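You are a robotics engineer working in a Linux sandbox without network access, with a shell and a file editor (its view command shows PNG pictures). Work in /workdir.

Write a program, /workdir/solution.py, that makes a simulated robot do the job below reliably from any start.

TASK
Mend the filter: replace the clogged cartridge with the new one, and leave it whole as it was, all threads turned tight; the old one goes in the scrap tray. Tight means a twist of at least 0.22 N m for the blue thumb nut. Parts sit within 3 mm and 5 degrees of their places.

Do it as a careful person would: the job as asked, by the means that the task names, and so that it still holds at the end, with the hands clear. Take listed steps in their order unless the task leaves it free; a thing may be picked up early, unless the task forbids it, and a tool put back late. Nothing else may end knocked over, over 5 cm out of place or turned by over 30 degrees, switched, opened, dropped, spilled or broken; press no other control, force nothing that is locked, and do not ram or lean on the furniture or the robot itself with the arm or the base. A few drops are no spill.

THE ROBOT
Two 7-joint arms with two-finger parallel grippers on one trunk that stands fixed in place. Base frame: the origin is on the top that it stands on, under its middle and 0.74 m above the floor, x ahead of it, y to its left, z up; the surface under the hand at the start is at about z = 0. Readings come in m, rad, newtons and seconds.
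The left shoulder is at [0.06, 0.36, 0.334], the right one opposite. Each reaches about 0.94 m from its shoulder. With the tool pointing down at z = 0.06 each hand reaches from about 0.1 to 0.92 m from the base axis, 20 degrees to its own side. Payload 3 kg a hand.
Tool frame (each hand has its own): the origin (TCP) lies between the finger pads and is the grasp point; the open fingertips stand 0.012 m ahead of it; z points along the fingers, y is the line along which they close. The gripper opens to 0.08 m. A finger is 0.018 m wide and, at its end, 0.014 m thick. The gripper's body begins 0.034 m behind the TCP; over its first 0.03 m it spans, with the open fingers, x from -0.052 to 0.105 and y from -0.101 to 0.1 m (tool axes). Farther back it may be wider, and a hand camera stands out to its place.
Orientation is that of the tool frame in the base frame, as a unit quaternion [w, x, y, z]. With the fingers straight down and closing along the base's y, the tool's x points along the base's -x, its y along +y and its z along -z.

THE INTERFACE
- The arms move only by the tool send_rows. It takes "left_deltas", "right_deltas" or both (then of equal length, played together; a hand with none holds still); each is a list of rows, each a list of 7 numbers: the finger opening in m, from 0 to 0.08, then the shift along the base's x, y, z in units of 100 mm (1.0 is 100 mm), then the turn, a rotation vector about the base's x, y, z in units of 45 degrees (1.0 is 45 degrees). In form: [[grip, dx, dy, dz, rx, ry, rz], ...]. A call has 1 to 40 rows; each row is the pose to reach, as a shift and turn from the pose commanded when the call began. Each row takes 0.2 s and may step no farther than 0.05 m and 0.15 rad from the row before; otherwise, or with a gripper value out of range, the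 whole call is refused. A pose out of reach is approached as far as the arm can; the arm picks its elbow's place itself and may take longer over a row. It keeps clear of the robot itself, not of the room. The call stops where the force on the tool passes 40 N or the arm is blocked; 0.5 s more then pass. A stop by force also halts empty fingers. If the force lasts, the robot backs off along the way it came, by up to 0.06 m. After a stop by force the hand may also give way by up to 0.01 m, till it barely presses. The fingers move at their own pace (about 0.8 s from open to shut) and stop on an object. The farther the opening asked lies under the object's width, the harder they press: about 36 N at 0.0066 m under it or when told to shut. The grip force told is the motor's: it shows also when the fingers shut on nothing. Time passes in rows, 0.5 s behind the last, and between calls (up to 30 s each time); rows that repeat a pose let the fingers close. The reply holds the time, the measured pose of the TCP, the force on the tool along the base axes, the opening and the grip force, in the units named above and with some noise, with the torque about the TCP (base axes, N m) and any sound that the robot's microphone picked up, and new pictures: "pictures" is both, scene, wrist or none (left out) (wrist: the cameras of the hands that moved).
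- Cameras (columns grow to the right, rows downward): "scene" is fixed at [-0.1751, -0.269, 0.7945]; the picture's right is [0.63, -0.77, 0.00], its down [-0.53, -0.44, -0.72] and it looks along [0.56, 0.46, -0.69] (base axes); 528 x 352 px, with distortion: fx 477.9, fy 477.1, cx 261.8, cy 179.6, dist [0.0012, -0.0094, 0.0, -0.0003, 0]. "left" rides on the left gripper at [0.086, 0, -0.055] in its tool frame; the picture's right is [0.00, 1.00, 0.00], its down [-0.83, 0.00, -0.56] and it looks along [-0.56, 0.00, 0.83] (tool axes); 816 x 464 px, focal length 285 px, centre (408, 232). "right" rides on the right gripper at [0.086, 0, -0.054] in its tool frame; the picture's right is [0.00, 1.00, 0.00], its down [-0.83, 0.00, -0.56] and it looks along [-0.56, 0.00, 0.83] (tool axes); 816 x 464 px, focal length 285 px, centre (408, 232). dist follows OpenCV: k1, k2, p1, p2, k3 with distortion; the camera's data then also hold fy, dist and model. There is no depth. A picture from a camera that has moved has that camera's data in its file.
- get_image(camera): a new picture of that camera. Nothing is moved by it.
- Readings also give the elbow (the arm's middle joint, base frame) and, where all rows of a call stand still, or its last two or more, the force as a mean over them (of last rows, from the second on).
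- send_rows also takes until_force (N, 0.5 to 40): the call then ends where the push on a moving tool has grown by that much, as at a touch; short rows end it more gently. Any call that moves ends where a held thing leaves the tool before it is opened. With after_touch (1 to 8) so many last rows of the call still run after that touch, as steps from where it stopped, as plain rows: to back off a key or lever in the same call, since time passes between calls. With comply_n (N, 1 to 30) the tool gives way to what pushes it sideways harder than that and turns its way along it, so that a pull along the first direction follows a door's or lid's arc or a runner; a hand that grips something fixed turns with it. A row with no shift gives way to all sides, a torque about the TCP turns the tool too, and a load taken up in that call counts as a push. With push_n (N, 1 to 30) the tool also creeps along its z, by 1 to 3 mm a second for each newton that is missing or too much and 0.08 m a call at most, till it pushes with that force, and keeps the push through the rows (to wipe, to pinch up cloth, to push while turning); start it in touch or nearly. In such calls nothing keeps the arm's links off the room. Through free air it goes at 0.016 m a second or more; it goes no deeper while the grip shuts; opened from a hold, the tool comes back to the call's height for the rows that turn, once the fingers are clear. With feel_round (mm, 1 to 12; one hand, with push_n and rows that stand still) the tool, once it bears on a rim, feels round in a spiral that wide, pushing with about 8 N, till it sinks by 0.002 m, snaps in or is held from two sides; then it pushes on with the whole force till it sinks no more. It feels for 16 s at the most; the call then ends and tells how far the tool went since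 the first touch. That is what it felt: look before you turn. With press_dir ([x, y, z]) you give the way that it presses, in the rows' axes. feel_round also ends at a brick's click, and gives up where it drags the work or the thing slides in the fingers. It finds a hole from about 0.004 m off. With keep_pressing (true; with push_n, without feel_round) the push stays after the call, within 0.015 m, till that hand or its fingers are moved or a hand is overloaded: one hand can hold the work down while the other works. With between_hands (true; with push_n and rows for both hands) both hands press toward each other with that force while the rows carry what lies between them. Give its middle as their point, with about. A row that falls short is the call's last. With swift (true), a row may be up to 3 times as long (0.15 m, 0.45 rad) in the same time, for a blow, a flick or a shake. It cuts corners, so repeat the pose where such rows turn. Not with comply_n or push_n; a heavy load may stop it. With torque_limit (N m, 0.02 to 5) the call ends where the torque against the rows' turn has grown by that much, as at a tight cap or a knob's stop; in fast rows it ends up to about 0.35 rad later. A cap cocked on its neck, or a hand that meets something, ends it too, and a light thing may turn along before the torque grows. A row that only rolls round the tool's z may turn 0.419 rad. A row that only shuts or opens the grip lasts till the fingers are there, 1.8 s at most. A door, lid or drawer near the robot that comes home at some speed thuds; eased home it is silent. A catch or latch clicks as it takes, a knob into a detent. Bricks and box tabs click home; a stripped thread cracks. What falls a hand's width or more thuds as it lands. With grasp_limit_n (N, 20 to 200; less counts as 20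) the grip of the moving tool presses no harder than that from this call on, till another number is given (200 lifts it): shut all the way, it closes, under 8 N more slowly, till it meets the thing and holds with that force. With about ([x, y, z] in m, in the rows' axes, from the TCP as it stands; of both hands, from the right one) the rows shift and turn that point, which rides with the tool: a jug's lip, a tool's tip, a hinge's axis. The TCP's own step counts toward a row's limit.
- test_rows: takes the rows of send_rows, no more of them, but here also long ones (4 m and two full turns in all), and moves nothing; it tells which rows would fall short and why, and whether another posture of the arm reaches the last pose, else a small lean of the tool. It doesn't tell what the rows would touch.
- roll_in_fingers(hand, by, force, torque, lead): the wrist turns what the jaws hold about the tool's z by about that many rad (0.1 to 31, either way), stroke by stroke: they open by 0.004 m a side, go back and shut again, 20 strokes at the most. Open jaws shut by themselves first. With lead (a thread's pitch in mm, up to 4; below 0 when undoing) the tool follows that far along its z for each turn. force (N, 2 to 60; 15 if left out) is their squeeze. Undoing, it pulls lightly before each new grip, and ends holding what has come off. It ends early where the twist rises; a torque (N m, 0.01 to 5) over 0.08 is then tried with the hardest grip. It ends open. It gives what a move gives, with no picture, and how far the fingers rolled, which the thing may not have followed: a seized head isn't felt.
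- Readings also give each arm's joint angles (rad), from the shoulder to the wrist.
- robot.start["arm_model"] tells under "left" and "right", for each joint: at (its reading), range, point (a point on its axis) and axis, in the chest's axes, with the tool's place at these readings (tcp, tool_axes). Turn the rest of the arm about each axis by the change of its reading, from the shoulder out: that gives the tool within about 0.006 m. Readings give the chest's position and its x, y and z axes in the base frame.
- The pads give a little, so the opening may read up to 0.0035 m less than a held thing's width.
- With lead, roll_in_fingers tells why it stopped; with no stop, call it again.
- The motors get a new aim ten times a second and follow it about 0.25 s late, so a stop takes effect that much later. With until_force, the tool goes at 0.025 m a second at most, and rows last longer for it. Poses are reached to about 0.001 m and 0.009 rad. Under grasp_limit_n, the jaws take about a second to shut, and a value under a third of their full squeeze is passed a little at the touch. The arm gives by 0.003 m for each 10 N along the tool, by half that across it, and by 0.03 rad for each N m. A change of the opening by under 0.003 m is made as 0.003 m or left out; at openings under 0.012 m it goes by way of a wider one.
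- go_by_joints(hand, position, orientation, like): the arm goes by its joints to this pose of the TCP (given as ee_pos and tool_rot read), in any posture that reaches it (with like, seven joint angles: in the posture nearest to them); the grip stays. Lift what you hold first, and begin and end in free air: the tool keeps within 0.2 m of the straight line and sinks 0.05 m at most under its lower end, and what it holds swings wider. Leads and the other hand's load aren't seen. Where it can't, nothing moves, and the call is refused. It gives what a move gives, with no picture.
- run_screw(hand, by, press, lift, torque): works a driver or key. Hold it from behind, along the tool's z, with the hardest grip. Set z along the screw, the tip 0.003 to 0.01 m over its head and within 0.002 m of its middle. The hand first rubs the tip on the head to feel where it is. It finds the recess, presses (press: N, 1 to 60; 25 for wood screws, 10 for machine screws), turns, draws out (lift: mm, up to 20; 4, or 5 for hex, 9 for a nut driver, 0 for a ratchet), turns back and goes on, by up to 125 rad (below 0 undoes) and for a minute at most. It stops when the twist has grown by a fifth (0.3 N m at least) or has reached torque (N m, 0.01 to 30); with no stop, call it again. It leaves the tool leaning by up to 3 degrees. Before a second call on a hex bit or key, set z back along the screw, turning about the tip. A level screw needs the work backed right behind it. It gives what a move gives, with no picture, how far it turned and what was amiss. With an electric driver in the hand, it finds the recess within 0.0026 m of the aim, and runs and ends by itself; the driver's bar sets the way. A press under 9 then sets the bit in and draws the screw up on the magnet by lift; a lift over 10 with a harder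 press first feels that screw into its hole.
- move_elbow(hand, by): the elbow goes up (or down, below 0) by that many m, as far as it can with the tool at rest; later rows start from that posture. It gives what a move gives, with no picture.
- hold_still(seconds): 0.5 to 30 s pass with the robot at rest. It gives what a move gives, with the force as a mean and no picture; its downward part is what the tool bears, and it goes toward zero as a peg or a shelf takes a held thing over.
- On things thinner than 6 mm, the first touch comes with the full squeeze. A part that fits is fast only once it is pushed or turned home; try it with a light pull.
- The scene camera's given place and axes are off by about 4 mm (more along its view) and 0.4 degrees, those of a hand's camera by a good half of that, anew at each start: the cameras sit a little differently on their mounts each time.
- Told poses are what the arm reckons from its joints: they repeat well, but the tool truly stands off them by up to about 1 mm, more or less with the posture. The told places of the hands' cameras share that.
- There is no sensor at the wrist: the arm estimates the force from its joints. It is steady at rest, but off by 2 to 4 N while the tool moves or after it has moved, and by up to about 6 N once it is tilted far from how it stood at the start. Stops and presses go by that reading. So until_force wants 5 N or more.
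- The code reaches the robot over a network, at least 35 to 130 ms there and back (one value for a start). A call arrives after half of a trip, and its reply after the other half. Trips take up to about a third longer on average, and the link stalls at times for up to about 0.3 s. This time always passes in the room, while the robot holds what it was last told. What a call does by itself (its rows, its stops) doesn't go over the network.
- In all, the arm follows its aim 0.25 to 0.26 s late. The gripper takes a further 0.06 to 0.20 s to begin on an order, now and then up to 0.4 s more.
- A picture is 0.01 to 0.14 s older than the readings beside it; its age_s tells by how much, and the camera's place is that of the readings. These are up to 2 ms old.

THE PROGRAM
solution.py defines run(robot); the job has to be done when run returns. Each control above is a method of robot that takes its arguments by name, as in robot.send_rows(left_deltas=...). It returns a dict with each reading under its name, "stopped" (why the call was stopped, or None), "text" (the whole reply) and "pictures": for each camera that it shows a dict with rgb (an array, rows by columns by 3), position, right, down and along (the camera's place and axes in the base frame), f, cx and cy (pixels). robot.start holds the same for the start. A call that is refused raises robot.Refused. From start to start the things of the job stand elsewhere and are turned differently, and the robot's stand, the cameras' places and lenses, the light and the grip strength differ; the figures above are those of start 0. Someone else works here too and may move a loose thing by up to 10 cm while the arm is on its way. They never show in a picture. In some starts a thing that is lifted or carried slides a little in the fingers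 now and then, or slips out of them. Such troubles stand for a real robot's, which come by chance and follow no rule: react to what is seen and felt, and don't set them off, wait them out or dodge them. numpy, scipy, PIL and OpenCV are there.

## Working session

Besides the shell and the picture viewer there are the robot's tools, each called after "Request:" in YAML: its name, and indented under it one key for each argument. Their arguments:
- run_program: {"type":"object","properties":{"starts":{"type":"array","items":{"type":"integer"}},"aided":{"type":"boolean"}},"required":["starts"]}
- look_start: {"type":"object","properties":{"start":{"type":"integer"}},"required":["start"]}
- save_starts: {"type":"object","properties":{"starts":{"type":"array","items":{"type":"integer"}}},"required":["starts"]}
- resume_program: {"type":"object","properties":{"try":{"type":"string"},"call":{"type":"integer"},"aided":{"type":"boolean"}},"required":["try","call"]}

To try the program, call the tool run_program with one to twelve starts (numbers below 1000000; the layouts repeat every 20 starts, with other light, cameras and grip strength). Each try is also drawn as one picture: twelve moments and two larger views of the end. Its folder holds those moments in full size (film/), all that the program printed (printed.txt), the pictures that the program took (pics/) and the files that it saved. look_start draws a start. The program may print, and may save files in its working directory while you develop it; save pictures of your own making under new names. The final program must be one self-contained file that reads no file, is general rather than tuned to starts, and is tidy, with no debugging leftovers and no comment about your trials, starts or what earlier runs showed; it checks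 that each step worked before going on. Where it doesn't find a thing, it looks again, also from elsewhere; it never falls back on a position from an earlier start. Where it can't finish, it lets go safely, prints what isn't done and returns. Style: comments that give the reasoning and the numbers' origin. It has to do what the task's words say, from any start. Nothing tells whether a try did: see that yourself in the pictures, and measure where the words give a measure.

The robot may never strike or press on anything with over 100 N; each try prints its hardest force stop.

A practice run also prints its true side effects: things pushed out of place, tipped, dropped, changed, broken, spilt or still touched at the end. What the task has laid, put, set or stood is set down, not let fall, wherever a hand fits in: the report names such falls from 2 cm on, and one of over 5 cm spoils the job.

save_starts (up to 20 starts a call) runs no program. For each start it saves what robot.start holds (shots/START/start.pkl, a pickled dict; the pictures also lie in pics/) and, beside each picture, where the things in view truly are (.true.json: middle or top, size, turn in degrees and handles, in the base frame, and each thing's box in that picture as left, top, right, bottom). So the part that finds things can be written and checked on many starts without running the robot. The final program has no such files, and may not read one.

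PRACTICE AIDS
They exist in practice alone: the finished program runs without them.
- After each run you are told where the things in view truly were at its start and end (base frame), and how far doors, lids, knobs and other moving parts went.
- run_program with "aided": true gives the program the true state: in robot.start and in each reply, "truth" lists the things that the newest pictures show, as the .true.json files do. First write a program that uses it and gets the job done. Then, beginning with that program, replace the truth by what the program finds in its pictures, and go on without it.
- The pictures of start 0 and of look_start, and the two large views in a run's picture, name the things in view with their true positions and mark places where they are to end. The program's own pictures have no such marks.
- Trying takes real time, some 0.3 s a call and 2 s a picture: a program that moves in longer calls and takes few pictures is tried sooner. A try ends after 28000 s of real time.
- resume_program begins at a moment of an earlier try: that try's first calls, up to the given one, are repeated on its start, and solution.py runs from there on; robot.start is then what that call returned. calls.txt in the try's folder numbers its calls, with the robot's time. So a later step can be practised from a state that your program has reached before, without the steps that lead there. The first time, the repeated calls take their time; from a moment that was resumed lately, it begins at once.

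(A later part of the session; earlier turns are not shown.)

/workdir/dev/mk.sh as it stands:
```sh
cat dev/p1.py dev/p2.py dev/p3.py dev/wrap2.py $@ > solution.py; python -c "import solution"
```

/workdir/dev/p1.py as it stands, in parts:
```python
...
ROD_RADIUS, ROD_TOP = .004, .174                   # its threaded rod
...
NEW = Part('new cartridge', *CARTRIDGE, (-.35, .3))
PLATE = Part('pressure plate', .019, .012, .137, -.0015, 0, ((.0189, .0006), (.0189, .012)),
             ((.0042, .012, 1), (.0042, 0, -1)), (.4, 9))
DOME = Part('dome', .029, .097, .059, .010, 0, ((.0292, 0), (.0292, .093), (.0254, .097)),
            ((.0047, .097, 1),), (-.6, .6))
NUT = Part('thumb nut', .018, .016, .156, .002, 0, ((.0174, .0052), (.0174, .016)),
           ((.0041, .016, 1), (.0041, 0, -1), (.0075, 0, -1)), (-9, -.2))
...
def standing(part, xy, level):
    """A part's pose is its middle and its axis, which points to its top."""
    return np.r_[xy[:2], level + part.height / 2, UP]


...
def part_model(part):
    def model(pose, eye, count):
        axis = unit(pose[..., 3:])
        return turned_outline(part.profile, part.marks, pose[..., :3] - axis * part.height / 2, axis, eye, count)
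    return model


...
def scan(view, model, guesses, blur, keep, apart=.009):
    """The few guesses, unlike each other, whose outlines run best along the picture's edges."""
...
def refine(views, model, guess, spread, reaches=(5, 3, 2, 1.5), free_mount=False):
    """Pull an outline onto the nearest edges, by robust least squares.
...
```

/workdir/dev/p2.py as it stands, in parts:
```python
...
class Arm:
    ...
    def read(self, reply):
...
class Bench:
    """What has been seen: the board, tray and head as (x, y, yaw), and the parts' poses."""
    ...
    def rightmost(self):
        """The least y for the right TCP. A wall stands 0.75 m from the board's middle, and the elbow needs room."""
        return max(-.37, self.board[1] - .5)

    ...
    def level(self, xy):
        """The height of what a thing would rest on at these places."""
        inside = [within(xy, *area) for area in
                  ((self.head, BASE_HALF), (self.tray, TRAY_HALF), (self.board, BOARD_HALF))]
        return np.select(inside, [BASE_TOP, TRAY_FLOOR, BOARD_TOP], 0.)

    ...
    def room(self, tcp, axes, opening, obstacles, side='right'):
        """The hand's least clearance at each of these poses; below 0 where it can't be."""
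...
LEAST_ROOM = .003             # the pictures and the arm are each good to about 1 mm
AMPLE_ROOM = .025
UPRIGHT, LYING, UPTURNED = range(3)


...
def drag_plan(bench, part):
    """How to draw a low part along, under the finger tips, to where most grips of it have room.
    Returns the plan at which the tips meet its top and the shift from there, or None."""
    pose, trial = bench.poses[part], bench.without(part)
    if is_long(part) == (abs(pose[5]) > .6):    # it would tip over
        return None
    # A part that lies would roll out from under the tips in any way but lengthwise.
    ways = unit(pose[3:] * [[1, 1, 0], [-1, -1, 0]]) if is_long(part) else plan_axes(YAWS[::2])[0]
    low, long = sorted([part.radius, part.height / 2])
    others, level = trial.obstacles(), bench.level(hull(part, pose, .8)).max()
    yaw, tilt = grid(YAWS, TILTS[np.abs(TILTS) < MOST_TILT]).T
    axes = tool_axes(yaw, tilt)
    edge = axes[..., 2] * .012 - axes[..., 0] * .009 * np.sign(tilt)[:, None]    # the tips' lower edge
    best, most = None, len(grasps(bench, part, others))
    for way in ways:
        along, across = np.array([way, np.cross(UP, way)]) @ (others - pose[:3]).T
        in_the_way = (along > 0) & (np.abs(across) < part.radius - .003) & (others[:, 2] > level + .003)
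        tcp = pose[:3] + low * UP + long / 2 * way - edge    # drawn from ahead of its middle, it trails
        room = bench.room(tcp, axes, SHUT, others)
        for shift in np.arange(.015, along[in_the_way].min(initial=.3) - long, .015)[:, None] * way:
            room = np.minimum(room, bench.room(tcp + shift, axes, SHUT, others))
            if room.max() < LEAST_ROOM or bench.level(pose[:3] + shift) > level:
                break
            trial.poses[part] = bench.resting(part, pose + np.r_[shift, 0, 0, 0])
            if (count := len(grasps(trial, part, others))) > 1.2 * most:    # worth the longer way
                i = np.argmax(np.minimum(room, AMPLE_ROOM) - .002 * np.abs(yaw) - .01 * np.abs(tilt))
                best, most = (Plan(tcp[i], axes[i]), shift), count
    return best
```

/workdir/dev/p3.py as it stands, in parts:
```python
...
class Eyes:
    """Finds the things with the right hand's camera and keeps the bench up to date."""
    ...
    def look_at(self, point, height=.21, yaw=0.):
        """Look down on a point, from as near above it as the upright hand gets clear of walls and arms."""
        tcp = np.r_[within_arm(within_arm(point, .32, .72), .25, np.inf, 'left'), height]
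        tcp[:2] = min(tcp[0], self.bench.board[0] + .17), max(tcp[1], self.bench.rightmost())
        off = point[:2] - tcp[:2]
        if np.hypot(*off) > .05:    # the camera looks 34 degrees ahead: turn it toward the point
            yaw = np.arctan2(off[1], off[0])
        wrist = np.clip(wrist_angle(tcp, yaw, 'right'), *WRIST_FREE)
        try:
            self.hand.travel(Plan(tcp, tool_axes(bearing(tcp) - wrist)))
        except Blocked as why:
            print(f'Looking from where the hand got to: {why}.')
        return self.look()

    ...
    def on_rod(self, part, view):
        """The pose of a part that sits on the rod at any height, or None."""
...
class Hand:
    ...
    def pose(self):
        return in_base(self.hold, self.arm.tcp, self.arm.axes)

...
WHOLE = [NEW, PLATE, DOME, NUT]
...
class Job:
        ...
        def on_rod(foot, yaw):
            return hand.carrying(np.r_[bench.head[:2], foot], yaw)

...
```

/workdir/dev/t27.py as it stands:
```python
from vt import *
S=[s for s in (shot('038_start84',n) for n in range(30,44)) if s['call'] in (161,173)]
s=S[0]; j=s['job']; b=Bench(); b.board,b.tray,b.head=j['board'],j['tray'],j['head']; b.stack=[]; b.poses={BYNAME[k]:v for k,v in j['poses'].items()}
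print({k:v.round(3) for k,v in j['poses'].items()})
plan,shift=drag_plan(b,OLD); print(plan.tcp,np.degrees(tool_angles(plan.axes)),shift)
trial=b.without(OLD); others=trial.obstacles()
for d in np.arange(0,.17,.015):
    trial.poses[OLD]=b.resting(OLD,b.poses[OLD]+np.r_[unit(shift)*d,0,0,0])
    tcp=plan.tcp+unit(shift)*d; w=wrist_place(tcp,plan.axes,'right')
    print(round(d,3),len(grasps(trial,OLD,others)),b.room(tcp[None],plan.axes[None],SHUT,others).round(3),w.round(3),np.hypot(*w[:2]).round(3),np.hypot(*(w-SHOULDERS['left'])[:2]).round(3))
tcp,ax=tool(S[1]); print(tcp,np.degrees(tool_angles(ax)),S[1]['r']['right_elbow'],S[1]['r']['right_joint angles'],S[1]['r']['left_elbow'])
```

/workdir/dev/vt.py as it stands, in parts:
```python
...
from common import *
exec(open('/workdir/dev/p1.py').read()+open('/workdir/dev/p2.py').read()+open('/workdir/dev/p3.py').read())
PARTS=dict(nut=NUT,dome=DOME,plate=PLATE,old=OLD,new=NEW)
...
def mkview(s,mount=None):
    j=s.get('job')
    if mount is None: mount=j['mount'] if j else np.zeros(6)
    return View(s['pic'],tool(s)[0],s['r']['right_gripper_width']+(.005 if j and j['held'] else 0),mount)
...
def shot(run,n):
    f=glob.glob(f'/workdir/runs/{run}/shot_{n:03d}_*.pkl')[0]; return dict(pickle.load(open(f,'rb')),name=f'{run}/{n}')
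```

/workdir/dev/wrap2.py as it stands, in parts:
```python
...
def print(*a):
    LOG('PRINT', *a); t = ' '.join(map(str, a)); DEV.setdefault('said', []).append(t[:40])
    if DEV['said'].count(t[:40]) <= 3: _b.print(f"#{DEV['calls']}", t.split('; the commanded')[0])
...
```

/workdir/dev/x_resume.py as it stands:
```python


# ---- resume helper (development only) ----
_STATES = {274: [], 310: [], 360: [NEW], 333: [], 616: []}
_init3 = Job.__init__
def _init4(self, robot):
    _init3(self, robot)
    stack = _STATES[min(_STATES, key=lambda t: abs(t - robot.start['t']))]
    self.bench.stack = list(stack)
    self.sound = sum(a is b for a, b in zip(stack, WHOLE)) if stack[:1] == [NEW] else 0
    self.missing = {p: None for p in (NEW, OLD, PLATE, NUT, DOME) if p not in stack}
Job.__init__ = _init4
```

```bash
cd /workdir && python - <<'E'
s=open('dev/p2.py').read()
s=s.replace('''            if room.max() < LEAST_ROOM or bench.level(pose[:3] + shift) > level:
                break
''','''            end = pose[:3] + shift
            if room.max() < LEAST_ROOM or bench.level(end) > level or end[0] < min(NEAREST, pose[0]):
                break
''')
s=s.replace('''AMPLE_ROOM = .025
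''','''AMPLE_ROOM = .025
NEAREST = .2                  # at a smaller x the hand is cramped between the trunk and the shoulders
''')
open('dev/p2.py','w').write(s)
s=open('dev/p3.py').read()
s=s.replace("tcp[:2] = min(tcp[0], self.bench.board[0] + .17), max(tcp[1], self.bench.rightmost())","tcp[:2] = np.clip(tcp[0], NEAREST, self.bench.board[0] + .17), max(tcp[1], self.bench.rightmost())")
open('dev/p3.py','w').write(s)
E
awk 'length>120' dev/p?.py; (cd dev; python t27.py | sed -n 2p); (timeout 570 python dev/t1.py 2>&1 | cut -c1-150 > /tmp/t1.txt &) ; cat > dev/t32.py <<'E'
from vt import *
class H: arm=None; part=None
for f in [f for r in ('020','021','022','038') for f in glob.glob(f'/workdir/runs/{r}_*/shot_*inspect*.pkl')]:
    s=pickle.load(open(f,'rb')); j=s['job']; t=s['truth'].get('nut')
    if j['stack'][-1:]!=[NUT.name] or not t: continue
    b=Bench(); b.head=j['head']; e=Eyes(H,b); v=mkview(s); p=e.on_rod(NUT,v)
    if abs(p[2]-t['centre'][2])>.0012: print(f[14:],t['centre'],t['tilt'],(p[:3]*1000).round(1))
E
cd dev; python t32.py; sleep 45; cat /tmp/t1.txt
```

```text
[0.28520563 0.17639936 0.062     ] [75.  0.  0.] [-0.0881725 -0.0180447 -0.       ]
020_start46/shot_052_look_at-inspect-reach_nut.pkl [0.391, 0.001, 0.171] 0 [391.5   1.9 173.3]
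020_start53/shot_051_look_at-inspect-reach_nut.pkl [0.333, -0.113, 0.171] 0 [ 334.1 -111.8  173.6]
021_start76/shot_106_look_at-inspect-reach_nut.pkl [0.355, 0.144, 0.171] 0 [354.8 144.4 172.3]
```

```bash
cd /workdir && sleep 20; cat /tmp/t1.txt; cat > dev/t33.py <<'E'
from vt import *
ims=[]
for run,n in (('020_start46',52),('020_start53',51)):
    s=shot(run,n); j=s['job']; v=mkview(s); model=part_model(NUT)
    guesses=np.array([standing(NUT,j['head'],foot) for foot in np.arange(NUT.seat-.002,ROD_TOP,.001)])
    for g in scan(v,model,guesses,2,6,.0035):
        x,q=refine([v],model,g,(.0005,.0005,.003,.003,.003,1e-4)); print(run,g[2].round(4),(x[:3]*1000).round(1),round(q,2))
    print([l for l in open(f'/workdir/runs/{run}/log.txt') if 'on_rod<inspect<reach' in l][-1], s['truth']['nut'], s['truth']['head']['centre'], j['head'])
E
cd dev; python t33.py
```

```text
0 [0.29 0.21] (0.23,0.07 30/0) 0/0(0.41,0.29 0/0) 0/0(0.41,0.07 0/0) 0/38(0.32,0.43 -60/38) | 0/38>0[32] 0/0>0[63] 0/0>0[63] 30/0>0[63] 4.4
1 [0.4  0.08] (0.27,0.08 2/0) 0/0(0.41,-0.09 2/0) 0/0(0.27,-0.03 2/0) 0/38(0.36,0.28 -13/38) | -45/38>0[56] 0/0>0[74] 0/0>0[69] 0/0>0[93] 4.0
2 [ 0.33 -0.08] (0.42,0.08 93/0) 0/0(0.33,0.08 3/0) 0/0(0.47,-0.19 -12/0) 0/38(0.36,0.22 3/38) | 0/38>0[56] 0/0>0[74] 0/0>0[69] 90/0>0[93] 3.2
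3 [0.41 0.19] (0.29,0.20 -3/0) 0/0(0.32,-0.07 -3/0) 0/0(0.30,0.10 12/0) 0/38(0.37,0.40 -123/38) | 0/38>0[56] 45/0>0[74] 0/0>0[69] 0/0>0[93] 4.1
4 [0.31 0.07] (0.44,-0.04 15/0) 0/0(0.43,0.12 -15/0) 0/0(0.26,-0.10 105/0) 0/38(0.36,0.27 -30/38) | 0/38>0[41] 30/0>0[74] -15/0>0[69] 15/0>0[93] 3.6
5 [0.37 0.02] (0.34,-0.17 -1/0) 0/0(0.45,-0.09 -16/0) 0/0(0.27,-0.09 44/0) 0/38(0.37,0.20 -1/38) | 0/38>0[25] 45/0>0[69] -15/0>0[69] 0/0>0[93] 2.9
6 [0.39 0.  ] (0.27,-0.00 2/0) 0/0(0.40,-0.15 2/0) 0/0(0.28,-0.11 2/0) 0/38(0.35,0.21 2/38) | -30/38>0[54] 0/0>0[74] 0/0>0[69] 0/0>0[93] 2.8
7 [0.34 0.01] (0.28,-0.08 45/0) 0/0(0.46,-0.08 0/0) 0/0(0.35,-0.15 45/0) 0/38(0.37,0.20 0/38) | 0/38>0[32] 45/0>0[74] 0/0>0[69] 45/0>0[93] 3.9
8 [0.37 0.02] (0.27,0.08 -12/0) 0/0(0.29,-0.12 3/0) 0/0(0.47,-0.14 -12/0) 0/38(0.35,0.28 -12/38) | 0/38>0[56] 0/0>0[74] 0/0>0[69] -15/0>0[93] 3.3
9 [0.32 0.07] (0.43,-0.07 3/0) 0/0(0.44,0.12 -12/0) 0/0(0.29,-0.09 33/0) 0/38(0.36,0.28 -27/38) | 0/38>0[41] 30/0>0[74] -15/0>0[69] 0/0>0[93] 4.5
10 [0.33 0.05] (0.45,-0.09 0/0) 0/0(0.29,-0.09 -15/0) 0/0(0.46,-0.22 15/0) 0/38(0.37,0.27 0/38) | -15/38>0[56] 0/0>0[74] -15/0>0[69] 0/0>0[93] 3.9
11 [0.31 0.01] (0.41,-0.13 0/0) 0/0(0.43,-0.04 15/0) 0/0(0.31,-0.15 75/0) 0/38(0.37,0.20 0/38) | 0/38>0[39] 75/0>0[74] 15/0>0[69] 0/0>0[93] 3.8
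12 [ 0.38 -0.08] (0.27,0.01 -12/0) 0/0(0.45,0.06 3/0) 0/0(0.28,-0.11 3/0) 0/38(0.36,0.19 33/38) | 0/38>0[32] 15/0>0[74] 0/0>0[69] -15/0>0[93] 3.1
13 [ 0.33 -0.11] (0.39,-0.31 19/0) 0/0(0.43,0.02 4/0) 0/0(0.26,0.04 94/0) 0/38(0.35,0.18 4/38) | 0/38>0[31] 90/0>0[74] 0/0>0[69] -15/0>0[93] 3.7
14 [ 0.35 -0.02] (0.48,-0.12 17/0) 0/0(0.33,-0.18 2/0) 0/0(0.47,0.11 2/0) 0/38(0.37,0.22 2/38) | 0/38>0[56] 0/0>0[74] 0/0>0[69] 0/0>0[93] 3.2
15 [ 0.35 -0.06] (0.26,0.03 -16/0) 0/0(0.44,0.06 14/0) 0/0(0.26,0.11 44/0) 0/38(0.36,0.22 -1/38) | 0/38>0[26] 45/0>0[74] 15/0>0[69] -15/0>0[93] 2.9
16 [0.36 0.14] (0.23,0.14 0/0) 0/0(0.24,0.05 0/0) 0/0(0.41,-0.08 15/0) 0/38(0.32,0.41 -45/38) | -15/38>0[56] 0/0>0[74] 0/0>0[69] 0/0>0[93] 3.9
17 [0.4  0.07] (0.28,0.07 1/0) 0/0(0.41,-0.08 1/0) 0/0(0.29,-0.05 1/0) 0/38(0.35,0.30 -14/38) | -15/38>0[49] 0/0>0[74] 0/0>0[69] 0/0>0[93] 4.6
18 [0.36 0.08] (0.26,-0.04 28/0) 0/0(0.28,0.17 -2/0) 0/0(0.40,-0.09 -17/0) 0/38(0.37,0.28 -17/38) | 0/38>0[55] -15/0>0[63] -15/0>0[69] 30/0>0[93] 4.0
19 [0.33 0.  ] (0.35,-0.20 1/0) 0/0(0.42,0.13 1/0) 0/0(0.43,-0.08 136/0) 0/38(0.36,0.28 -44/38) | 0/38>0[27] 135/0>0[74] 0/0>0[69] 0/0>0[93] 3.9
020_start46 0.174 [391.6   2.  173.5] 0.67
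020_start46 0.178 [391.7   2.  173.6] 0.66
020_start46 0.164 [391.9   2.2 164.3] 0.23
020_start46 0.17 [391.5   1.9 173.3] 0.68
      best on_rod<inspect<reach_nut q=0.76 x=[390.7, 0.8, 172.0] [-0.0, -0.0, 1.0] d=[0.1, -0.2, -0.0]
 {'name': 'blue thumb nut', 'centre': [0.391, 0.001, 0.171], 'size': [0.036, 0.036, 0.016], 'yaw': -81.0, 'tilt': 0, 'foot_top_z': [0.163, 0.179]} [0.391, 0.001, 0.092] [0.39158287 0.00243562 0.10472687]
020_start53 0.174 [ 334.2 -111.7  173.8] 0.65
020_start53 0.165 [ 333.7 -110.6  164.7] 0.12
020_start53 0.17 [ 334.1 -111.8  173.6] 0.67
020_start53 0.178 [ 334.3 -111.6  174. ] 0.63
      best on_rod<inspect<reach_nut q=0.80 x=[332.9, -113.2, 171.5] [0.0, 0.0, 1.0] d=[0.5, -0.4, 0.5]
 {'name': 'blue thumb nut', 'centre': [0.333, -0.113, 0.171], 'size': [0.036, 0.036, 0.016], 'yaw': -88.0, 'tilt': 0, 'foot_top_z': [0.163, 0.179]} [0.333, -0.113, 0.092] [ 0.33343936 -0.11040132 -0.22477998]
```

```bash
cd /workdir && python - <<'E'
s=open('dev/x_resume.py').read()
s=s.replace("616: []}","616: [], 437: [NEW, PLATE, DOME]}").replace("self.sound = sum(a is b for a, b in zip(stack, WHOLE))","self.sound = sum(a is b for a, b in zip(stack, WHOLE[:2]))")
open('dev/x_resume.py','w').write(s)
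E
sh dev/mk.sh dev/x_resume.py; sed -n '256p' runs/038_start87/calls.txt; sed -n '160p' runs/038_start84/calls.txt
```

```text
256 437.4 s send_rows
160 276.8 s send_rows
```

Request:
resume_program:
  try: "038_start87"
  call: 256
  aided: true

```text
start 87: the program ran to its end; ended at 721 s after 181 calls; force stops 0; side effects: wf clogged was dropped, not set down; picture: runs/039_start87/film.png
truly, at the start (base frame, m): filter head middle [0.344, 0.009, 0.092], turned -41.0 degrees; new cartridge middle [0.347, -0.294, 0.048], turned 115.0 degrees; pressure plate middle [0.344, 0.009, 0.143], turned -41.0 degrees; filter dome middle [0.344, 0.009, 0.108], turned -41.0 degrees; blue thumb nut middle [0.344, 0.009, 0.164], turned -41.0 degrees; clogged cartridge middle [0.344, 0.009, 0.098], turned -41.0 degrees; scrap tray top [0.371, 0.205, 0.013], turned 90.0 degrees; scrap tray middle [0.371, 0.205, 0.024], turned -90.0 degrees; filter leaflet middle [0.645, -0.205, 0.133], turned -89.0 degrees; filter board middle [0.371, -0.02, 0.005], turned -90.0 degrees
truly, at the end (base frame, m): filter head middle [0.344, 0.009, 0.092], turned -41.0 degrees; new cartridge middle [0.344, 0.009, 0.098], turned 115.0 degrees; pressure plate middle [0.344, 0.009, 0.143], turned -40.0 degrees; filter dome middle [0.343, 0.009, 0.113], turned -41.0 degrees; blue thumb nut middle [0.273, -0.08, 0.017], turned -7.0 degrees; clogged cartridge middle [0.37, 0.203, 0.052], turned -46.0 degrees; scrap tray top [0.37, 0.205, 0.013], turned 90.0 degrees; folded orange t-shirt middle [0.351, 0.64, 0.031], turned -89.0 degrees; folded orange t-shirt middle [0.361, 0.644, 0.01], turned -91.0 degrees; filter board middle [0.371, -0.02, 0.005], turned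 -90.0 degrees; orange t-shirt middle [0.104, 0.684, 0.036], its own corners (two of the hem, then the upper outer ends) [[0.025, 0.68, 0.005], [0.097, 0.688, 0.005], [0.153, 0.586, 0.005], [0.049, 0.761, 0.005]], the middle of its top edge [0.188, 0.661, 0.009], 20% lying open; peg tin middle [0.606, 0.75, 0.028], turned 90.0 degrees; white wash basket middle [0.101, 0.675, 0.04], turned -90.0 degrees; teal peg middle [0.607, 0.655, 0.008], turned -96.0 degrees; black peg middle [0.607, 0.59, 0.008], turned -82.0 degrees; scrap tray middle [0.37, 0.205, 0.024], turned -90.0 degrees
#14 Setback: the pictures of the filter disagree.
#55 Setback: the thumb nut is no longer where it was.
#72 Setback: the thumb nut is no longer where it was.
#89 Setback: the thumb nut is no longer where it was.
#181 Not done: fitting the thumb nut
t=721 real=856 calls=181
```

Request:
resume_program:
  try: "038_start84"
  call: 160
  aided: true

```text
start 84: the program ran to its end; ended at 735 s after 262 calls; force stops 0; side effects: wf clogged was dropped, not set down; picture: runs/040_start84/film.png
truly, at the start (base frame, m): filter head middle [0.306, 0.067, 0.092], turned -76.0 degrees; new cartridge middle [0.355, -0.173, 0.048], turned 36.0 degrees; pressure plate middle [0.306, 0.067, 0.143], turned -76.0 degrees; filter dome middle [0.306, 0.067, 0.108], turned -76.0 degrees; blue thumb nut middle [0.306, 0.067, 0.164], turned -76.0 degrees; clogged cartridge middle [0.306, 0.067, 0.098], turned -76.0 degrees; scrap tray top [0.356, 0.271, 0.013], turned 90.0 degrees; scrap tray middle [0.356, 0.271, 0.024], turned -90.0 degrees; filter leaflet middle [0.63, -0.227, 0.133], turned -87.0 degrees; filter board middle [0.356, 0.046, 0.005], turned -90.0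 degrees
truly, at the end (base frame, m): filter head middle [0.306, 0.067, 0.092], turned -76.0 degrees; new cartridge middle [0.307, 0.067, 0.098], turned 36.0 degrees; pressure plate middle [0.306, 0.067, 0.143], turned -75.0 degrees; filter dome middle [0.307, 0.067, 0.107], turned -77.0 degrees; blue thumb nut middle [0.306, 0.067, 0.164], turned -121.0 degrees; clogged cartridge middle [0.355, 0.278, 0.034], turned 90.0 degrees; scrap tray top [0.357, 0.274, 0.013], turned 90.0 degrees; scrap tray middle [0.357, 0.274, 0.024], turned -90.0 degrees; folded orange t-shirt middle [0.351, 0.74, 0.031], turned -89.0 degrees; folded orange t-shirt middle [0.361, 0.744, 0.01], turned -91.0 degrees; filter board middle [0.356, 0.046, 0.005], turned -90.0 degrees; black peg middle [0.607, 0.69, 0.008], turned -82.0 degrees; white wash basket middle [0.101, 0.775, 0.04], turned -90.0 degrees; teal peg middle [0.607, 0.755, 0.008], turned -96.0 degrees; peg tin middle [0.606, 0.85, 0.028], turned 90.0 degrees
#253 The thumb nut is tight, at about 0.50 N m.
#262 The filter is mended, and the clogged cartridge is in the tray.
t=735 real=1066 calls=262
```

```bash
cd /workdir; grep "old=" runs/040_start84/log.txt | sed 's/ F=.*||/ ||/' | cut -c1-190; echo; grep "old=\|let_go" runs/038_start87/log.txt | sed 's/ Tz=.*||/ ||/' | cut -c1-190 | sed -n 1,32p; grep "fit calibrate" runs/039_start87/log.txt runs/038_start87/log.txt | cut -c1-200; cat runs/040_start84/printed.txt | tail -5
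```

```text
  #54 t=387/481 r drag<bring_within_grip<scrap p=[258.1, 171.9, 61.3] || old=[0.276, 0.176, 0.029] tilt 90 yaw 102.0
  #55 t=389/487 r drag<bring_within_grip<scrap p=[226.8, 165.8, 61.3] || old=[0.244, 0.17, 0.029] tilt 90 yaw 102.0
  #56 t=391/492 r drag<bring_within_grip<scrap p=[197.3, 159.1, 60.6] || old=[0.22, 0.164, 0.029] tilt 76 yaw 87.0
  #57 t=393/495 r go<rise<rise_clear<drag p=[197.2, 158.2, 199.5] || old=[0.217, 0.164, 0.028] tilt 77 yaw 88.0
  #83 t=444/549 r go<rise<pick<scrap p=[245.1, 169.9, 43.3] || old=[0.217, 0.164, 0.038] tilt 77 yaw 89.0
  #84 t=446/553 r go<rise<rise_clear<pick p=[244.9, 170.1, 224.1] || old=[0.217, 0.164, 0.219] tilt 77 yaw 89.0
  #85 t=448/556 r go<travel<set_down<scrap p=[383.8, 273.5, 223.7] || old=[0.355, 0.274, 0.225] tilt 92 yaw 92.0
  #87 t=450/558 r go<travel<set_down<scrap p=[384.0, 274.1, 208.5] || old=[0.355, 0.274, 0.21] tilt 92 yaw 92.0
  #88 t=457/567 r touch_down<set_down<scrap p=[383.6, 273.7, 44.5] || old=[0.354, 0.274, 0.046] tilt 92 yaw 92.0
  #89 t=459/571 r touch_down<set_down<scrap p=[384.1, 274.3, 32.7] || old=[0.355, 0.274, 0.035] tilt 92 yaw 92.0
  #90 t=460/573 r jaws<let_go<set_down<scrap p=[383.8, 273.9, 32.6] || old=[0.354, 0.278, 0.034] tilt 90 yaw 91.0

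  #76 t=156/220 r _send2<jaws<let_go<set_down p=[274.1, -79.2, 22.3] F=[-1.3, -1.9, 0.3] Tz=0.05 w=0.0481 q4=2.79 q7=0.54 q3=0.1 ey=-0.24
  #97 t=190/257 r _send2<jaws<let_go<set_down p=[454.8, -91.8, 96.3] F=[-0.8, 0.8, 0.9] Tz=-0.01 w=0.0703 q4=2.47 q7=0.73 q3=0.3 ey=-0.29
  #117 t=222/290 r _send2<jaws<let_go<set_down p=[346.4, -151.7, 22.1] F=[-1.1, 0.3, 0.8] Tz=0.06 w=0.05 q4=2.80 q7=0.08 q3=0.0 ey=-0.27
  #132 t=243/308 r _send2<go<rise<pick p=[344.2, 9.1, 146.8] F=[-0.6, -1.2, 4.1] || old=[0.344, 0.009, 0.108] tilt 0 yaw -41.0
  #133 t=245/310 r _send2<go<rise<rise_clear p=[344.2, 8.8, 267.0] F=[-1.9, -2.0, 3.2] || old=[0.344, 0.008, 0.228] tilt 0 yaw -41.0
  #134 t=247/313 r _send2<go<travel<set_down p=[369.4, 203.1, 266.5] F=[-3.8, -2.4, 3.4] || old=[0.334, 0.213, 0.048] tilt 64 yaw -64.0
  #169 t=301/360 r _send2<go<rise<pick p=[311.3, 211.7, 69.5] F=[-1.6, 0.6, -0.7] || old=[0.335, 0.213, 0.058] tilt 64 yaw -64.0
  #170 t=303/363 r _send2<go<rise<rise_clear p=[310.6, 211.6, 236.5] F=[0.3, -1.9, -1.4] || old=[0.335, 0.213, 0.225] tilt 64 yaw -64.0
  #171 t=304/364 r _send2<go<rise<rise_clear p=[311.6, 212.0, 254.1] F=[-0.4, -0.6, -2.4] || old=[0.335, 0.213, 0.242] tilt 64 yaw -64.0
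  #172 t=307/367 r _send2<go<travel<set_down p=[368.8, 203.1, 254.3] F=[-3.8, -1.3, 5.8] || old=[0.369, 0.203, 0.228] tilt 1 yaw -46.0
  #176 t=317/380 r _send2<touch_down<set_down<scrap p=[368.4, 203.4, 90.0] F=[-3.7, -3.0, 5.6] || old=[0.369, 0.203, 0.063] tilt 1 yaw -46.0
  #177 t=319/383 r _send2<touch_down<set_down<scrap p=[368.9, 203.6, 79.1] F=[-2.9, -1.9, 6.2] || old=[0.369, 0.203, 0.052] tilt 1 yaw -46.0
  #178 t=320/385 r _send2<jaws<let_go<set_down p=[368.9, 203.6, 79.0] F=[-3.0, -2.0, 5.7] Tz=0.0 w=0.0525 q4=1.08 q7=0.72 q3=0.2 ey=-0.14
  #201 t=361/424 r _send2<jaws<let_go<put_on p=[344.3, 9.0, 135.7] F=[-0.8, -0.9, 2.6] Tz=0.09 w=0.0533 q4=2.15 q7=0.41 q3=-0.2 ey=-0.22
  #646 t=844/855 r _send2<jaws<let_go<put_on p=[344.2, 9.2, 177.3] F=[0.4, -1.6, 1.0] Tz=0.12 w=0.0481 q4=2.51 q7=0.91 q3=-0.5 ey=-0.29
  #721 t=967/1040 r _send2<jaws<let_go<set_down p=[274.5, -79.4, 22.1] F=[-0.8, -0.3, 1.3] Tz=0.02 w=0.0481 q4=2.79 q7=0.46 q3=0.1 ey=-0.24
runs/039_start87/log.txt:      fit calibrate<survey q=0.37 x=[344.4, 9.2, 854.3] [-0.002, 0.001, 0.005, 0.001, -0.001, -0.001] d=[2.3, 0.6, 3.0]
runs/039_start87/log.txt:      fit calibrate<survey q=0.38 x=[344.2, 9.5, 838.3] [-0.002, 0.001, 0.005, 0.0, -0.002, -0.002] d=[2.1, 0.9, -12.4]
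runs/038_start87/log.txt:      fit calibrate<survey q=0.54 x=[344.2, 9.0, 851.7] [-0.001, 0.0, -0.001, -0.003, 0.0, 0.001] d=[1.8, 0.5, 3.7]
#253 The thumb nut is tight, at about 0.50 N m.
#262 The filter is mended, and the clogged cartridge is in the tray.
t=735 real=1066 calls=262
```

```bash
cd /workdir; ls; ls dev | head -100; wc -l dev/p1.py dev/p2.py dev/p3.py
```

```text
dev
pics
runs
shots
solution.py
start0
a.png
b.png
bad.pkl
cal.pkl
cart_cases.pkl
cases.pkl
common.py
core0.py
d1.py
d2.py
d3.py
d4.py
d5.py
d6.py
d7.py
e1.py
e2.py
e3.py
e4.py
e5.py
e6.py
e7.py
e8.py
e9.py
h1.py
h2.py
h3.py
h4.py
h5.py
h6.py
h7.py
h8.py
h9.py
keep_020.py
keep_022_clean.py
lg.sh
lib0.py
lib1.py
m_left.png
m_right.png
m_scene.png
mk.sh
o.png
o1.py
o2.py
o3.py
p1.py
p2.py
p3.py
postures.pkl
slides.py
t1.py
t10.py
t11.py
t12.py
t13.py
t14.py
t15.py
t16.py
t17.py
t2.py
t20.py
t21.py
t22.py
t23.py
t24.py
t25.py
t26.py
t27.py
t28.py
t29.py
t3.py
t30.py
t31.py
t32.py
t33.py
t4.py
t5.py
t6.py
t7.py
t8.py
t9.py
v1.py
v10.py
v11.py
v12.py
v2.py
v3.py
v4.py
v5.py
v6.py
v7.py
v8.py
v9.py
vt.py
wrap.py
wrap2.py
x_a.py
x_drag.py
x_drop.py
  312 dev/p1.py
  457 dev/p2.py
  816 dev/p3.py
 1585 total
```

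```bash
cd /workdir; cat dev/p1.py
```

```text
"""Mend the water filter: take it apart, swap the cartridge, build it up again and tighten the nut.

The right hand does the work. Every thing is found by fitting its outline to the edges in the
hand camera's pictures, and every step is checked by sight or by touch before the next begins.
Lengths are in m, angles in rad, places in the base frame.
"""
from collections import Counter, namedtuple
from contextlib import suppress
from copy import copy
from itertools import chain

import cv2
import numpy as np
from scipy.spatial import KDTree
from scipy.spatial.transform import Rotation

UP = np.array([0., 0., 1.])

# ---------------------------------------------------------------- the things
# Sizes were measured in calibrated pictures. Heights count from the table, where z = 0.
BOARD_HALF, BOARD_TOP = (.135, .31), .009
TRAY_HALF, TRAY_FLOOR, TRAY_RIM = (.065, .065), .013, .039
BASE_HALF, BASE_TOP = (.055, .075), .0225          # the filter head's base plate
CUP = [(.035, BASE_TOP), (.035, .065)]             # its blue cup, as (radius, height)
ROD_RADIUS, ROD_TOP = .004, .174                   # its threaded rod

# seat: the height of the part's foot in the whole filter.
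# depth: how far under its top the TCP holds it. The finger tips, 0.012 m ahead, stay off what is below.
# tilt: the tool's best tilt. The rod, 0.037 m proud of a cartridge, would keep an upright hand
#   from taking more than 7 mm of it between the pads.
# profile: its rims, as (radius, height over its foot).
# marks: circles on its end faces, as (radius, height, the way that the face looks).
# tint: the range of its ln(red / blue).
Part = namedtuple('Part', 'name radius height seat depth tilt profile marks tint')
CARTRIDGE = (.0205, .078, .059, .012, np.radians(37.5),
             tuple((.0206, height) for height in (0, .0045, .0735, .078)), ((.0077, .078, 1), (.0077, 0, -1)))
OLD = Part('clogged cartridge', *CARTRIDGE, (.25, 9))
NEW = Part('new cartridge', *CARTRIDGE, (-.35, .3))
PLATE = Part('pressure plate', .019, .012, .137, -.0015, 0, ((.0189, .0006), (.0189, .012)),
             ((.0042, .012, 1), (.0042, 0, -1)), (.4, 9))
DOME = Part('dome', .029, .097, .059, .010, 0, ((.0292, 0), (.0292, .093), (.0254, .097)),
            ((.0047, .097, 1),), (-.6, .6))
NUT = Part('thumb nut', .018, .016, .156, .002, 0, ((.0174, .0052), (.0174, .016)),
           ((.0041, .016, 1), (.0041, 0, -1), (.0075, 0, -1)), (-9, -.2))
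ONE_WAY = (DOME, NUT)    # the others are the same at both ends


def unit(v):
    return v / np.maximum(np.linalg.norm(v, axis=-1, keepdims=True), 1e-9)


def grid(*axes):
    """All combinations of the given values, one to a row."""
    return np.stack(np.meshgrid(*axes, indexing='ij'), -1).reshape(-1, len(axes))


def is_long(part):
    return part.height > 2 * part.radius


def standing(part, xy, level):
    """A part's pose is its middle and its axis, which points to its top."""
    return np.r_[xy[:2], level + part.height / 2, UP]


def plan_axes(yaw):
    """The level axes of a thing that is turned by yaw."""
    c, s = np.cos(yaw), np.sin(yaw)
    return np.stack([c, s, 0 * c], -1), np.stack([-s, c, 0 * c], -1)


def within(xy, place, half, margin=0.):
    """Whether points lie inside the rectangle at place = (x, y, yaw), by the margin."""
    local = (xy[..., :2] - place[:2]) @ np.array(plan_axes(place[2]))[:, :2].T
    return np.all(np.abs(local) < np.array(half) - margin, -1)


# ---------------------------------------------------------------- outlines
# An outline is (points, tangents, which points face the eye). Leading axes count guesses.
def turned_outline(profile, marks, foot, axis, eye, count):
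    """The rims and the two contour lines of a convex body of revolution."""
    foot, axis = foot[..., None, :], axis[..., None, :]
    high = np.sum((eye - foot) * axis, -1, keepdims=True)
    side = eye - foot - high * axis
    far = np.linalg.norm(side, axis=-1, keepdims=True) + 1e-9
    front = side / far
    flank = np.cross(axis, front)
    pieces = []

    def circle(radius, height, n):
        angle = (np.arange(n)[:, None] + .5) * 2 * np.pi / n
        cos, sin = np.cos(angle), np.sin(angle)
        points = foot + height * axis + radius * (cos * front + sin * flank)
        return points, cos * flank - sin * front, far * cos - radius, high - height + 0 * cos

    corners = [(0, profile[0][1]), *profile, (0, profile[-1][1])]
    for below, rim, above in zip(corners, corners[1:], corners[2:]):
        points, tangents, out, up = circle(*rim, count)
        # An end that is seen within 11 degrees of edge-on would match any straight line, so it doesn't count.
        slopes = np.diff([below, rim, above], axis=0)
        faces = [rise * out - flare * up > .2 * abs(flare) * far for flare, rise in slopes]
        pieces.append((points, tangents, faces[0] | faces[1]))
        radius, length = rim[0], above[1] - rim[1]
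        n = round(count * length / radius / 8) if above[0] == radius else 0
        heights = rim[1] + length * (np.arange(n)[:, None] + .5) / max(n, 1)
        cos = np.minimum(radius / far, 1)
        for sin in (np.sqrt(1 - cos ** 2), -np.sqrt(1 - cos ** 2)):
            points = foot + heights * axis + radius * (cos * front + sin * flank)
            pieces.append((points, axis + 0 * points, far + 0 * heights > radius))
    for radius, height, way in marks:
        points, tangents, _, up = circle(radius, height, count // 3)
        pieces.append((points, tangents, way * up > .2 * far))
    points, tangents, shown = (np.concatenate(column, -2) for column in zip(*pieces))
    return points, tangents, shown[..., 0]


def rectangle_outline(place, half, height, count):
    middle = (place * [1, 1, 0] + height * UP)[..., None, :]
    u, v = plan_axes(place[..., 2:])
    along = np.linspace(-.9, .9, count)[:, None]
    points = [middle + along * half[0] * u + side * half[1] * v for side in (-1, 1)]
    points += [middle + side * half[0] * u + along * half[1] * v for side in (-1, 1)]
    points = np.concatenate(points, -2)
    tangents = np.repeat(np.concatenate([u, u, v, v], -2), count, -2)
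    return points, tangents, np.ones(points.shape[:-1], bool)


def part_model(part):
    def model(pose, eye, count):
        axis = unit(pose[..., 3:])
        return turned_outline(part.profile, part.marks, pose[..., :3] - axis * part.height / 2, axis, eye, count)
    return model


def head_model(*parts):
    """The filter head at (x, y, yaw), with these parts seated on it."""
    def model(place, eye, count):
        foot = place * [1, 1, 0]
        axis = UP + 0 * foot
        pieces = [rectangle_outline(place, BASE_HALF, BASE_TOP, count // 2),
                  turned_outline(CUP, (), foot, axis, eye, count)]
        pieces += [turned_outline(p.profile, (), foot + p.seat * UP, axis, eye, count) for p in parts]
        points, tangents, shown = zip(*pieces)
        return np.concatenate(points, -2), np.concatenate(tangents, -2), np.concatenate(shown, -1)
    return model


def board_model(place, eye, count):
    return rectangle_outline(place, BOARD_HALF, BOARD_TOP, count)


def tray_model(place, eye, count):
    return rectangle_outline(place, TRAY_HALF, TRAY_RIM, count // 2)


# ---------------------------------------------------------------- pictures
CAMERA_PLACE = np.array([.0856, 0, -.0546])                                   # in the tool frame
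CAMERA_AXES = np.array([[0, -.8274, -.5617], [1, 0, 0], [0, -.5617, .8274]])    # right, down, along


class View:
    """A picture of the hand camera. mount corrects the camera's place and axes (6 numbers).

    The camera's told place stands off the told TCP by a shift of its own, of up to 1.5 mm.
    It is the TCP that has to meet the things, so the camera's place is reckoned from that.
    """

    def __init__(self, picture, tcp, opening, mount):
        self.picture, self.tcp = picture, tcp
        self.tool = np.column_stack([picture[key] for key in ('right', 'down', 'along')]) @ CAMERA_AXES.T
        self.centre = np.array([picture['cx'], picture['cy']]) - .5
        self.remount(mount)
        # Ratios of colours hardly change in the arm's shadow, so they count for more than
        # brightness. The 20 keeps the grain of dark pixels down.
        red, green, blue = np.moveaxis(np.log(picture['rgb'].astype(np.float32) + 20), 2, 0)
        self.tints = red - blue
        tone = cv2.GaussianBlur(np.dstack([.2 * (red + green + blue), red - green, green - blue]), (0, 0), .9)
        self.slopes = cv2.Scharr(tone, -1, 1, 0) / 32, cv2.Scharr(tone, -1, 0, 1) / 32
        self.grain = float(np.median(np.linalg.norm(np.dstack(self.slopes), axis=2)))
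        self.free = np.zeros(red.shape, np.uint8)
        self.free[2:-2, 2:-2] = 1
        # The fingers, as (distance from the pad's face, z) in the tool frame.
        finger = ((.0005, .013), (.016, .013), (.0005, -.012), (.04, -.04), (.012, -.04))
        for side in (-1, 1):
            corners = [(x, side * (opening / 2 + y), z) for x in (-.011, .011) for y, z in finger]
            self.hide(tcp + np.array(corners) @ self.tool.T)

    def remount(self, mount):
        self.eye = self.tcp + self.tool @ (CAMERA_PLACE + mount[:3])
        self.axes = self.tool @ CAMERA_AXES @ Rotation.from_rotvec(mount[3:]).as_matrix()

    def pixels(self, points):
        local = (points - self.eye) @ self.axes
        return local[..., :2] / np.maximum(local[..., 2:], .005) * self.picture['f'] + self.centre

    def cells(self, pixels):
        rows, columns = self.free.shape
        return (np.clip(pixels[..., 1] + .5, 0, rows - 1).astype(int),
                np.clip(pixels[..., 0] + .5, 0, columns - 1).astype(int))

    def patch(self, points):
        """The pixels that the convex hull of these points covers."""
        mask = np.zeros_like(self.free)
        return cv2.fillConvexPoly(mask, cv2.convexHull(self.pixels(points).round().astype(np.int32)), 1) > 0

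    def hide(self, points):
        self.free[self.patch(points)] = 0

    def tint(self, points):
        inside = self.tints[self.patch(points) & (self.free > 0)]
        return float(np.median(inside)) if inside.size else np.nan

    def trace(self, points, tangents):
        """An outline's pixels and its normals in the picture."""
        pixels = self.pixels(points)
        return pixels, unit(self.pixels(points + tangents * 1e-3) - pixels)[..., ::-1] * [1, -1]

    def directions(self, blur):
        """Each pixel's edge direction, as (cos, sin) of twice its angle; grain averages out to 0."""
        xx, yy, xy = (np.sum(self.slopes[i] * self.slopes[j], 2) for i, j in ((0, 0), (1, 1), (0, 1)))
        field = np.dstack([xx - yy, 2 * xy]) / (xx + yy + (3 * self.grain) ** 2)[..., None]
        return cv2.GaussianBlur(field, (0, 0), blur)

    def edges(self, pixels, normals, reach):
        """How far along each normal the best edge lies, and how clear it is (0 to 1)."""
        offsets = np.arange(-reach - .5, reach + .51, .5)
        normals = normals[:, None]
        tangents = normals[..., ::-1] * [1, -1]
        dx = dy = 0
        for shift in (-1.5, 0, 1.5):
            at = (pixels[:, None] + offsets[:, None] * normals + shift * tangents).astype(np.float32)
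            dx = dx + cv2.remap(self.slopes[0], at, None, cv2.INTER_LINEAR) / 3
            dy = dy + cv2.remap(self.slopes[1], at, None, cv2.INTER_LINEAR) / 3
        across, along = (np.linalg.norm(dx * d[..., :1] + dy * d[..., 1:], axis=2) for d in (normals, tangents))
        before, here, after = across[:, :-2], across[:, 1:-1], across[:, 2:]
        peak = (here >= before) & (here > after)
        # An edge that runs more than 27 degrees (1 in 2) off the outline is another thing's.
        clear = peak * np.maximum(here ** 2 - 4 * along[:, 1:-1] ** 2, 0) / (here ** 2 + (2 * self.grain) ** 2)
        exact = offsets[1:-1] + peak * .25 * (after - before) / np.maximum(2 * here - before - after, 1e-9)
        best = np.arange(len(pixels)), np.argmax(clear * np.sqrt(here) * np.exp(-(offsets[1:-1] / reach) ** 2), 1)
        return exact[best], clear[best]


def scan(view, model, guesses, blur, keep, apart=.009):
    """The few guesses, unlike each other, whose outlines run best along the picture's edges."""
    field, scores = view.directions(blur), []
    for chunk in np.array_split(guesses, 1 + len(guesses) // 500):
        points, tangents, shown = model(chunk, view.eye, 16)
        pixels, normals = view.trace(points, tangents)
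        cells = view.cells(pixels)
        seen, edge = shown & (view.free[cells] > 0), field[cells]
        nx, ny = normals[..., 0], normals[..., 1]
        match = edge[..., 0] * (nx * nx - ny * ny) + edge[..., 1] * 2 * nx * ny
        scores.append(np.sum(match * seen, 1) / np.maximum(seen.sum(1), .7 * shown.sum(1) + 1))
    scores, best = np.concatenate(scores), []
    while len(best) < keep and scores.max() > 0:
        best.append(guesses[scores.argmax()])
        scores[np.linalg.norm(guesses[:, :3] - best[-1][:3], axis=1) < apart] = 0
    return best


def refine(views, model, guess, spread, reaches=(5, 3, 2, 1.5), free_mount=False):
    """Pull an outline onto the nearest edges, by robust least squares.

    spread says how far each number of the guess may be off, reaches how many pixels each round
    looks. With free_mount the last 6 numbers are the camera's mount. Returns the numbers and the
    fit's quality: the share of the outline that lies on a clear edge.
    """
    guess, spread = np.array(guess, float), np.array(spread, float)
    x, nudges = guess, np.diag(spread) / 100

    def outline(x, view):
        if free_mount:
            view.remount(x[-6:])
        return model(x[:-6] if free_mount else x, view.eye, 48)

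    for reach in reaches:
        table, total = [], 0
        for view in views:
            moved = np.array([view.pixels(outline(x + nudge, view)[0]) for nudge in nudges])
            points, tangents, shown = outline(x, view)
            pixels, normals = view.trace(points, tangents)
            seen = shown & (view.free[view.cells(pixels)] > 0)
            total += shown.sum()
            if seen.any():
                slopes = np.sum((moved - pixels) * normals, 2).T * 100
                table.append(np.column_stack([slopes[seen], *view.edges(pixels[seen], normals[seen], reach)]))
        if not table:
            return x, 0.
        table = np.vstack(table)
        slopes, gaps, clear = table[:, :-2], table[:, -2], table[:, -1]
        step = np.zeros(len(x))
        for tolerance in (reach, reach / 2, reach / 3, reach / 3, reach / 3):
            weighted = slopes.T * clear / (1 + ((gaps - slopes @ step) / tolerance) ** 2) ** 2
            step = np.linalg.solve(weighted @ slopes + np.eye(len(x)), weighted @ gaps + (guess - x) / spread)
        x = x + step * spread
    return x, float(clear @ np.exp(-(gaps - slopes @ step) ** 2 / 2) / max(len(gaps), .6 * total))


def best_fit(views, model, guesses, spread):
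    fits = [refine(views, model, guess, spread) for guess in guesses]
    return max(fits, key=lambda fit: fit[1], default=(None, 0.))


def hull(part, pose, shrink=1.):
    """Points on a part's side and axis, 0.02 m apart at the most."""
    axis = unit(pose[3:])
    across = unit(np.cross(axis, UP if abs(axis[2]) < .9 else [1., 0, 0]))
    angle = np.arange(12)[:, None] * np.pi / 6
    ring = np.vstack([np.cos(angle) * across + np.sin(angle) * np.cross(axis, across), np.zeros(3)])
    along = np.linspace(-.5, .5, 2 + int(part.height / .02))[:, None, None] * part.height * axis
    return pose[:3] + shrink * (along + part.radius * ring).reshape(-1, 3)
```

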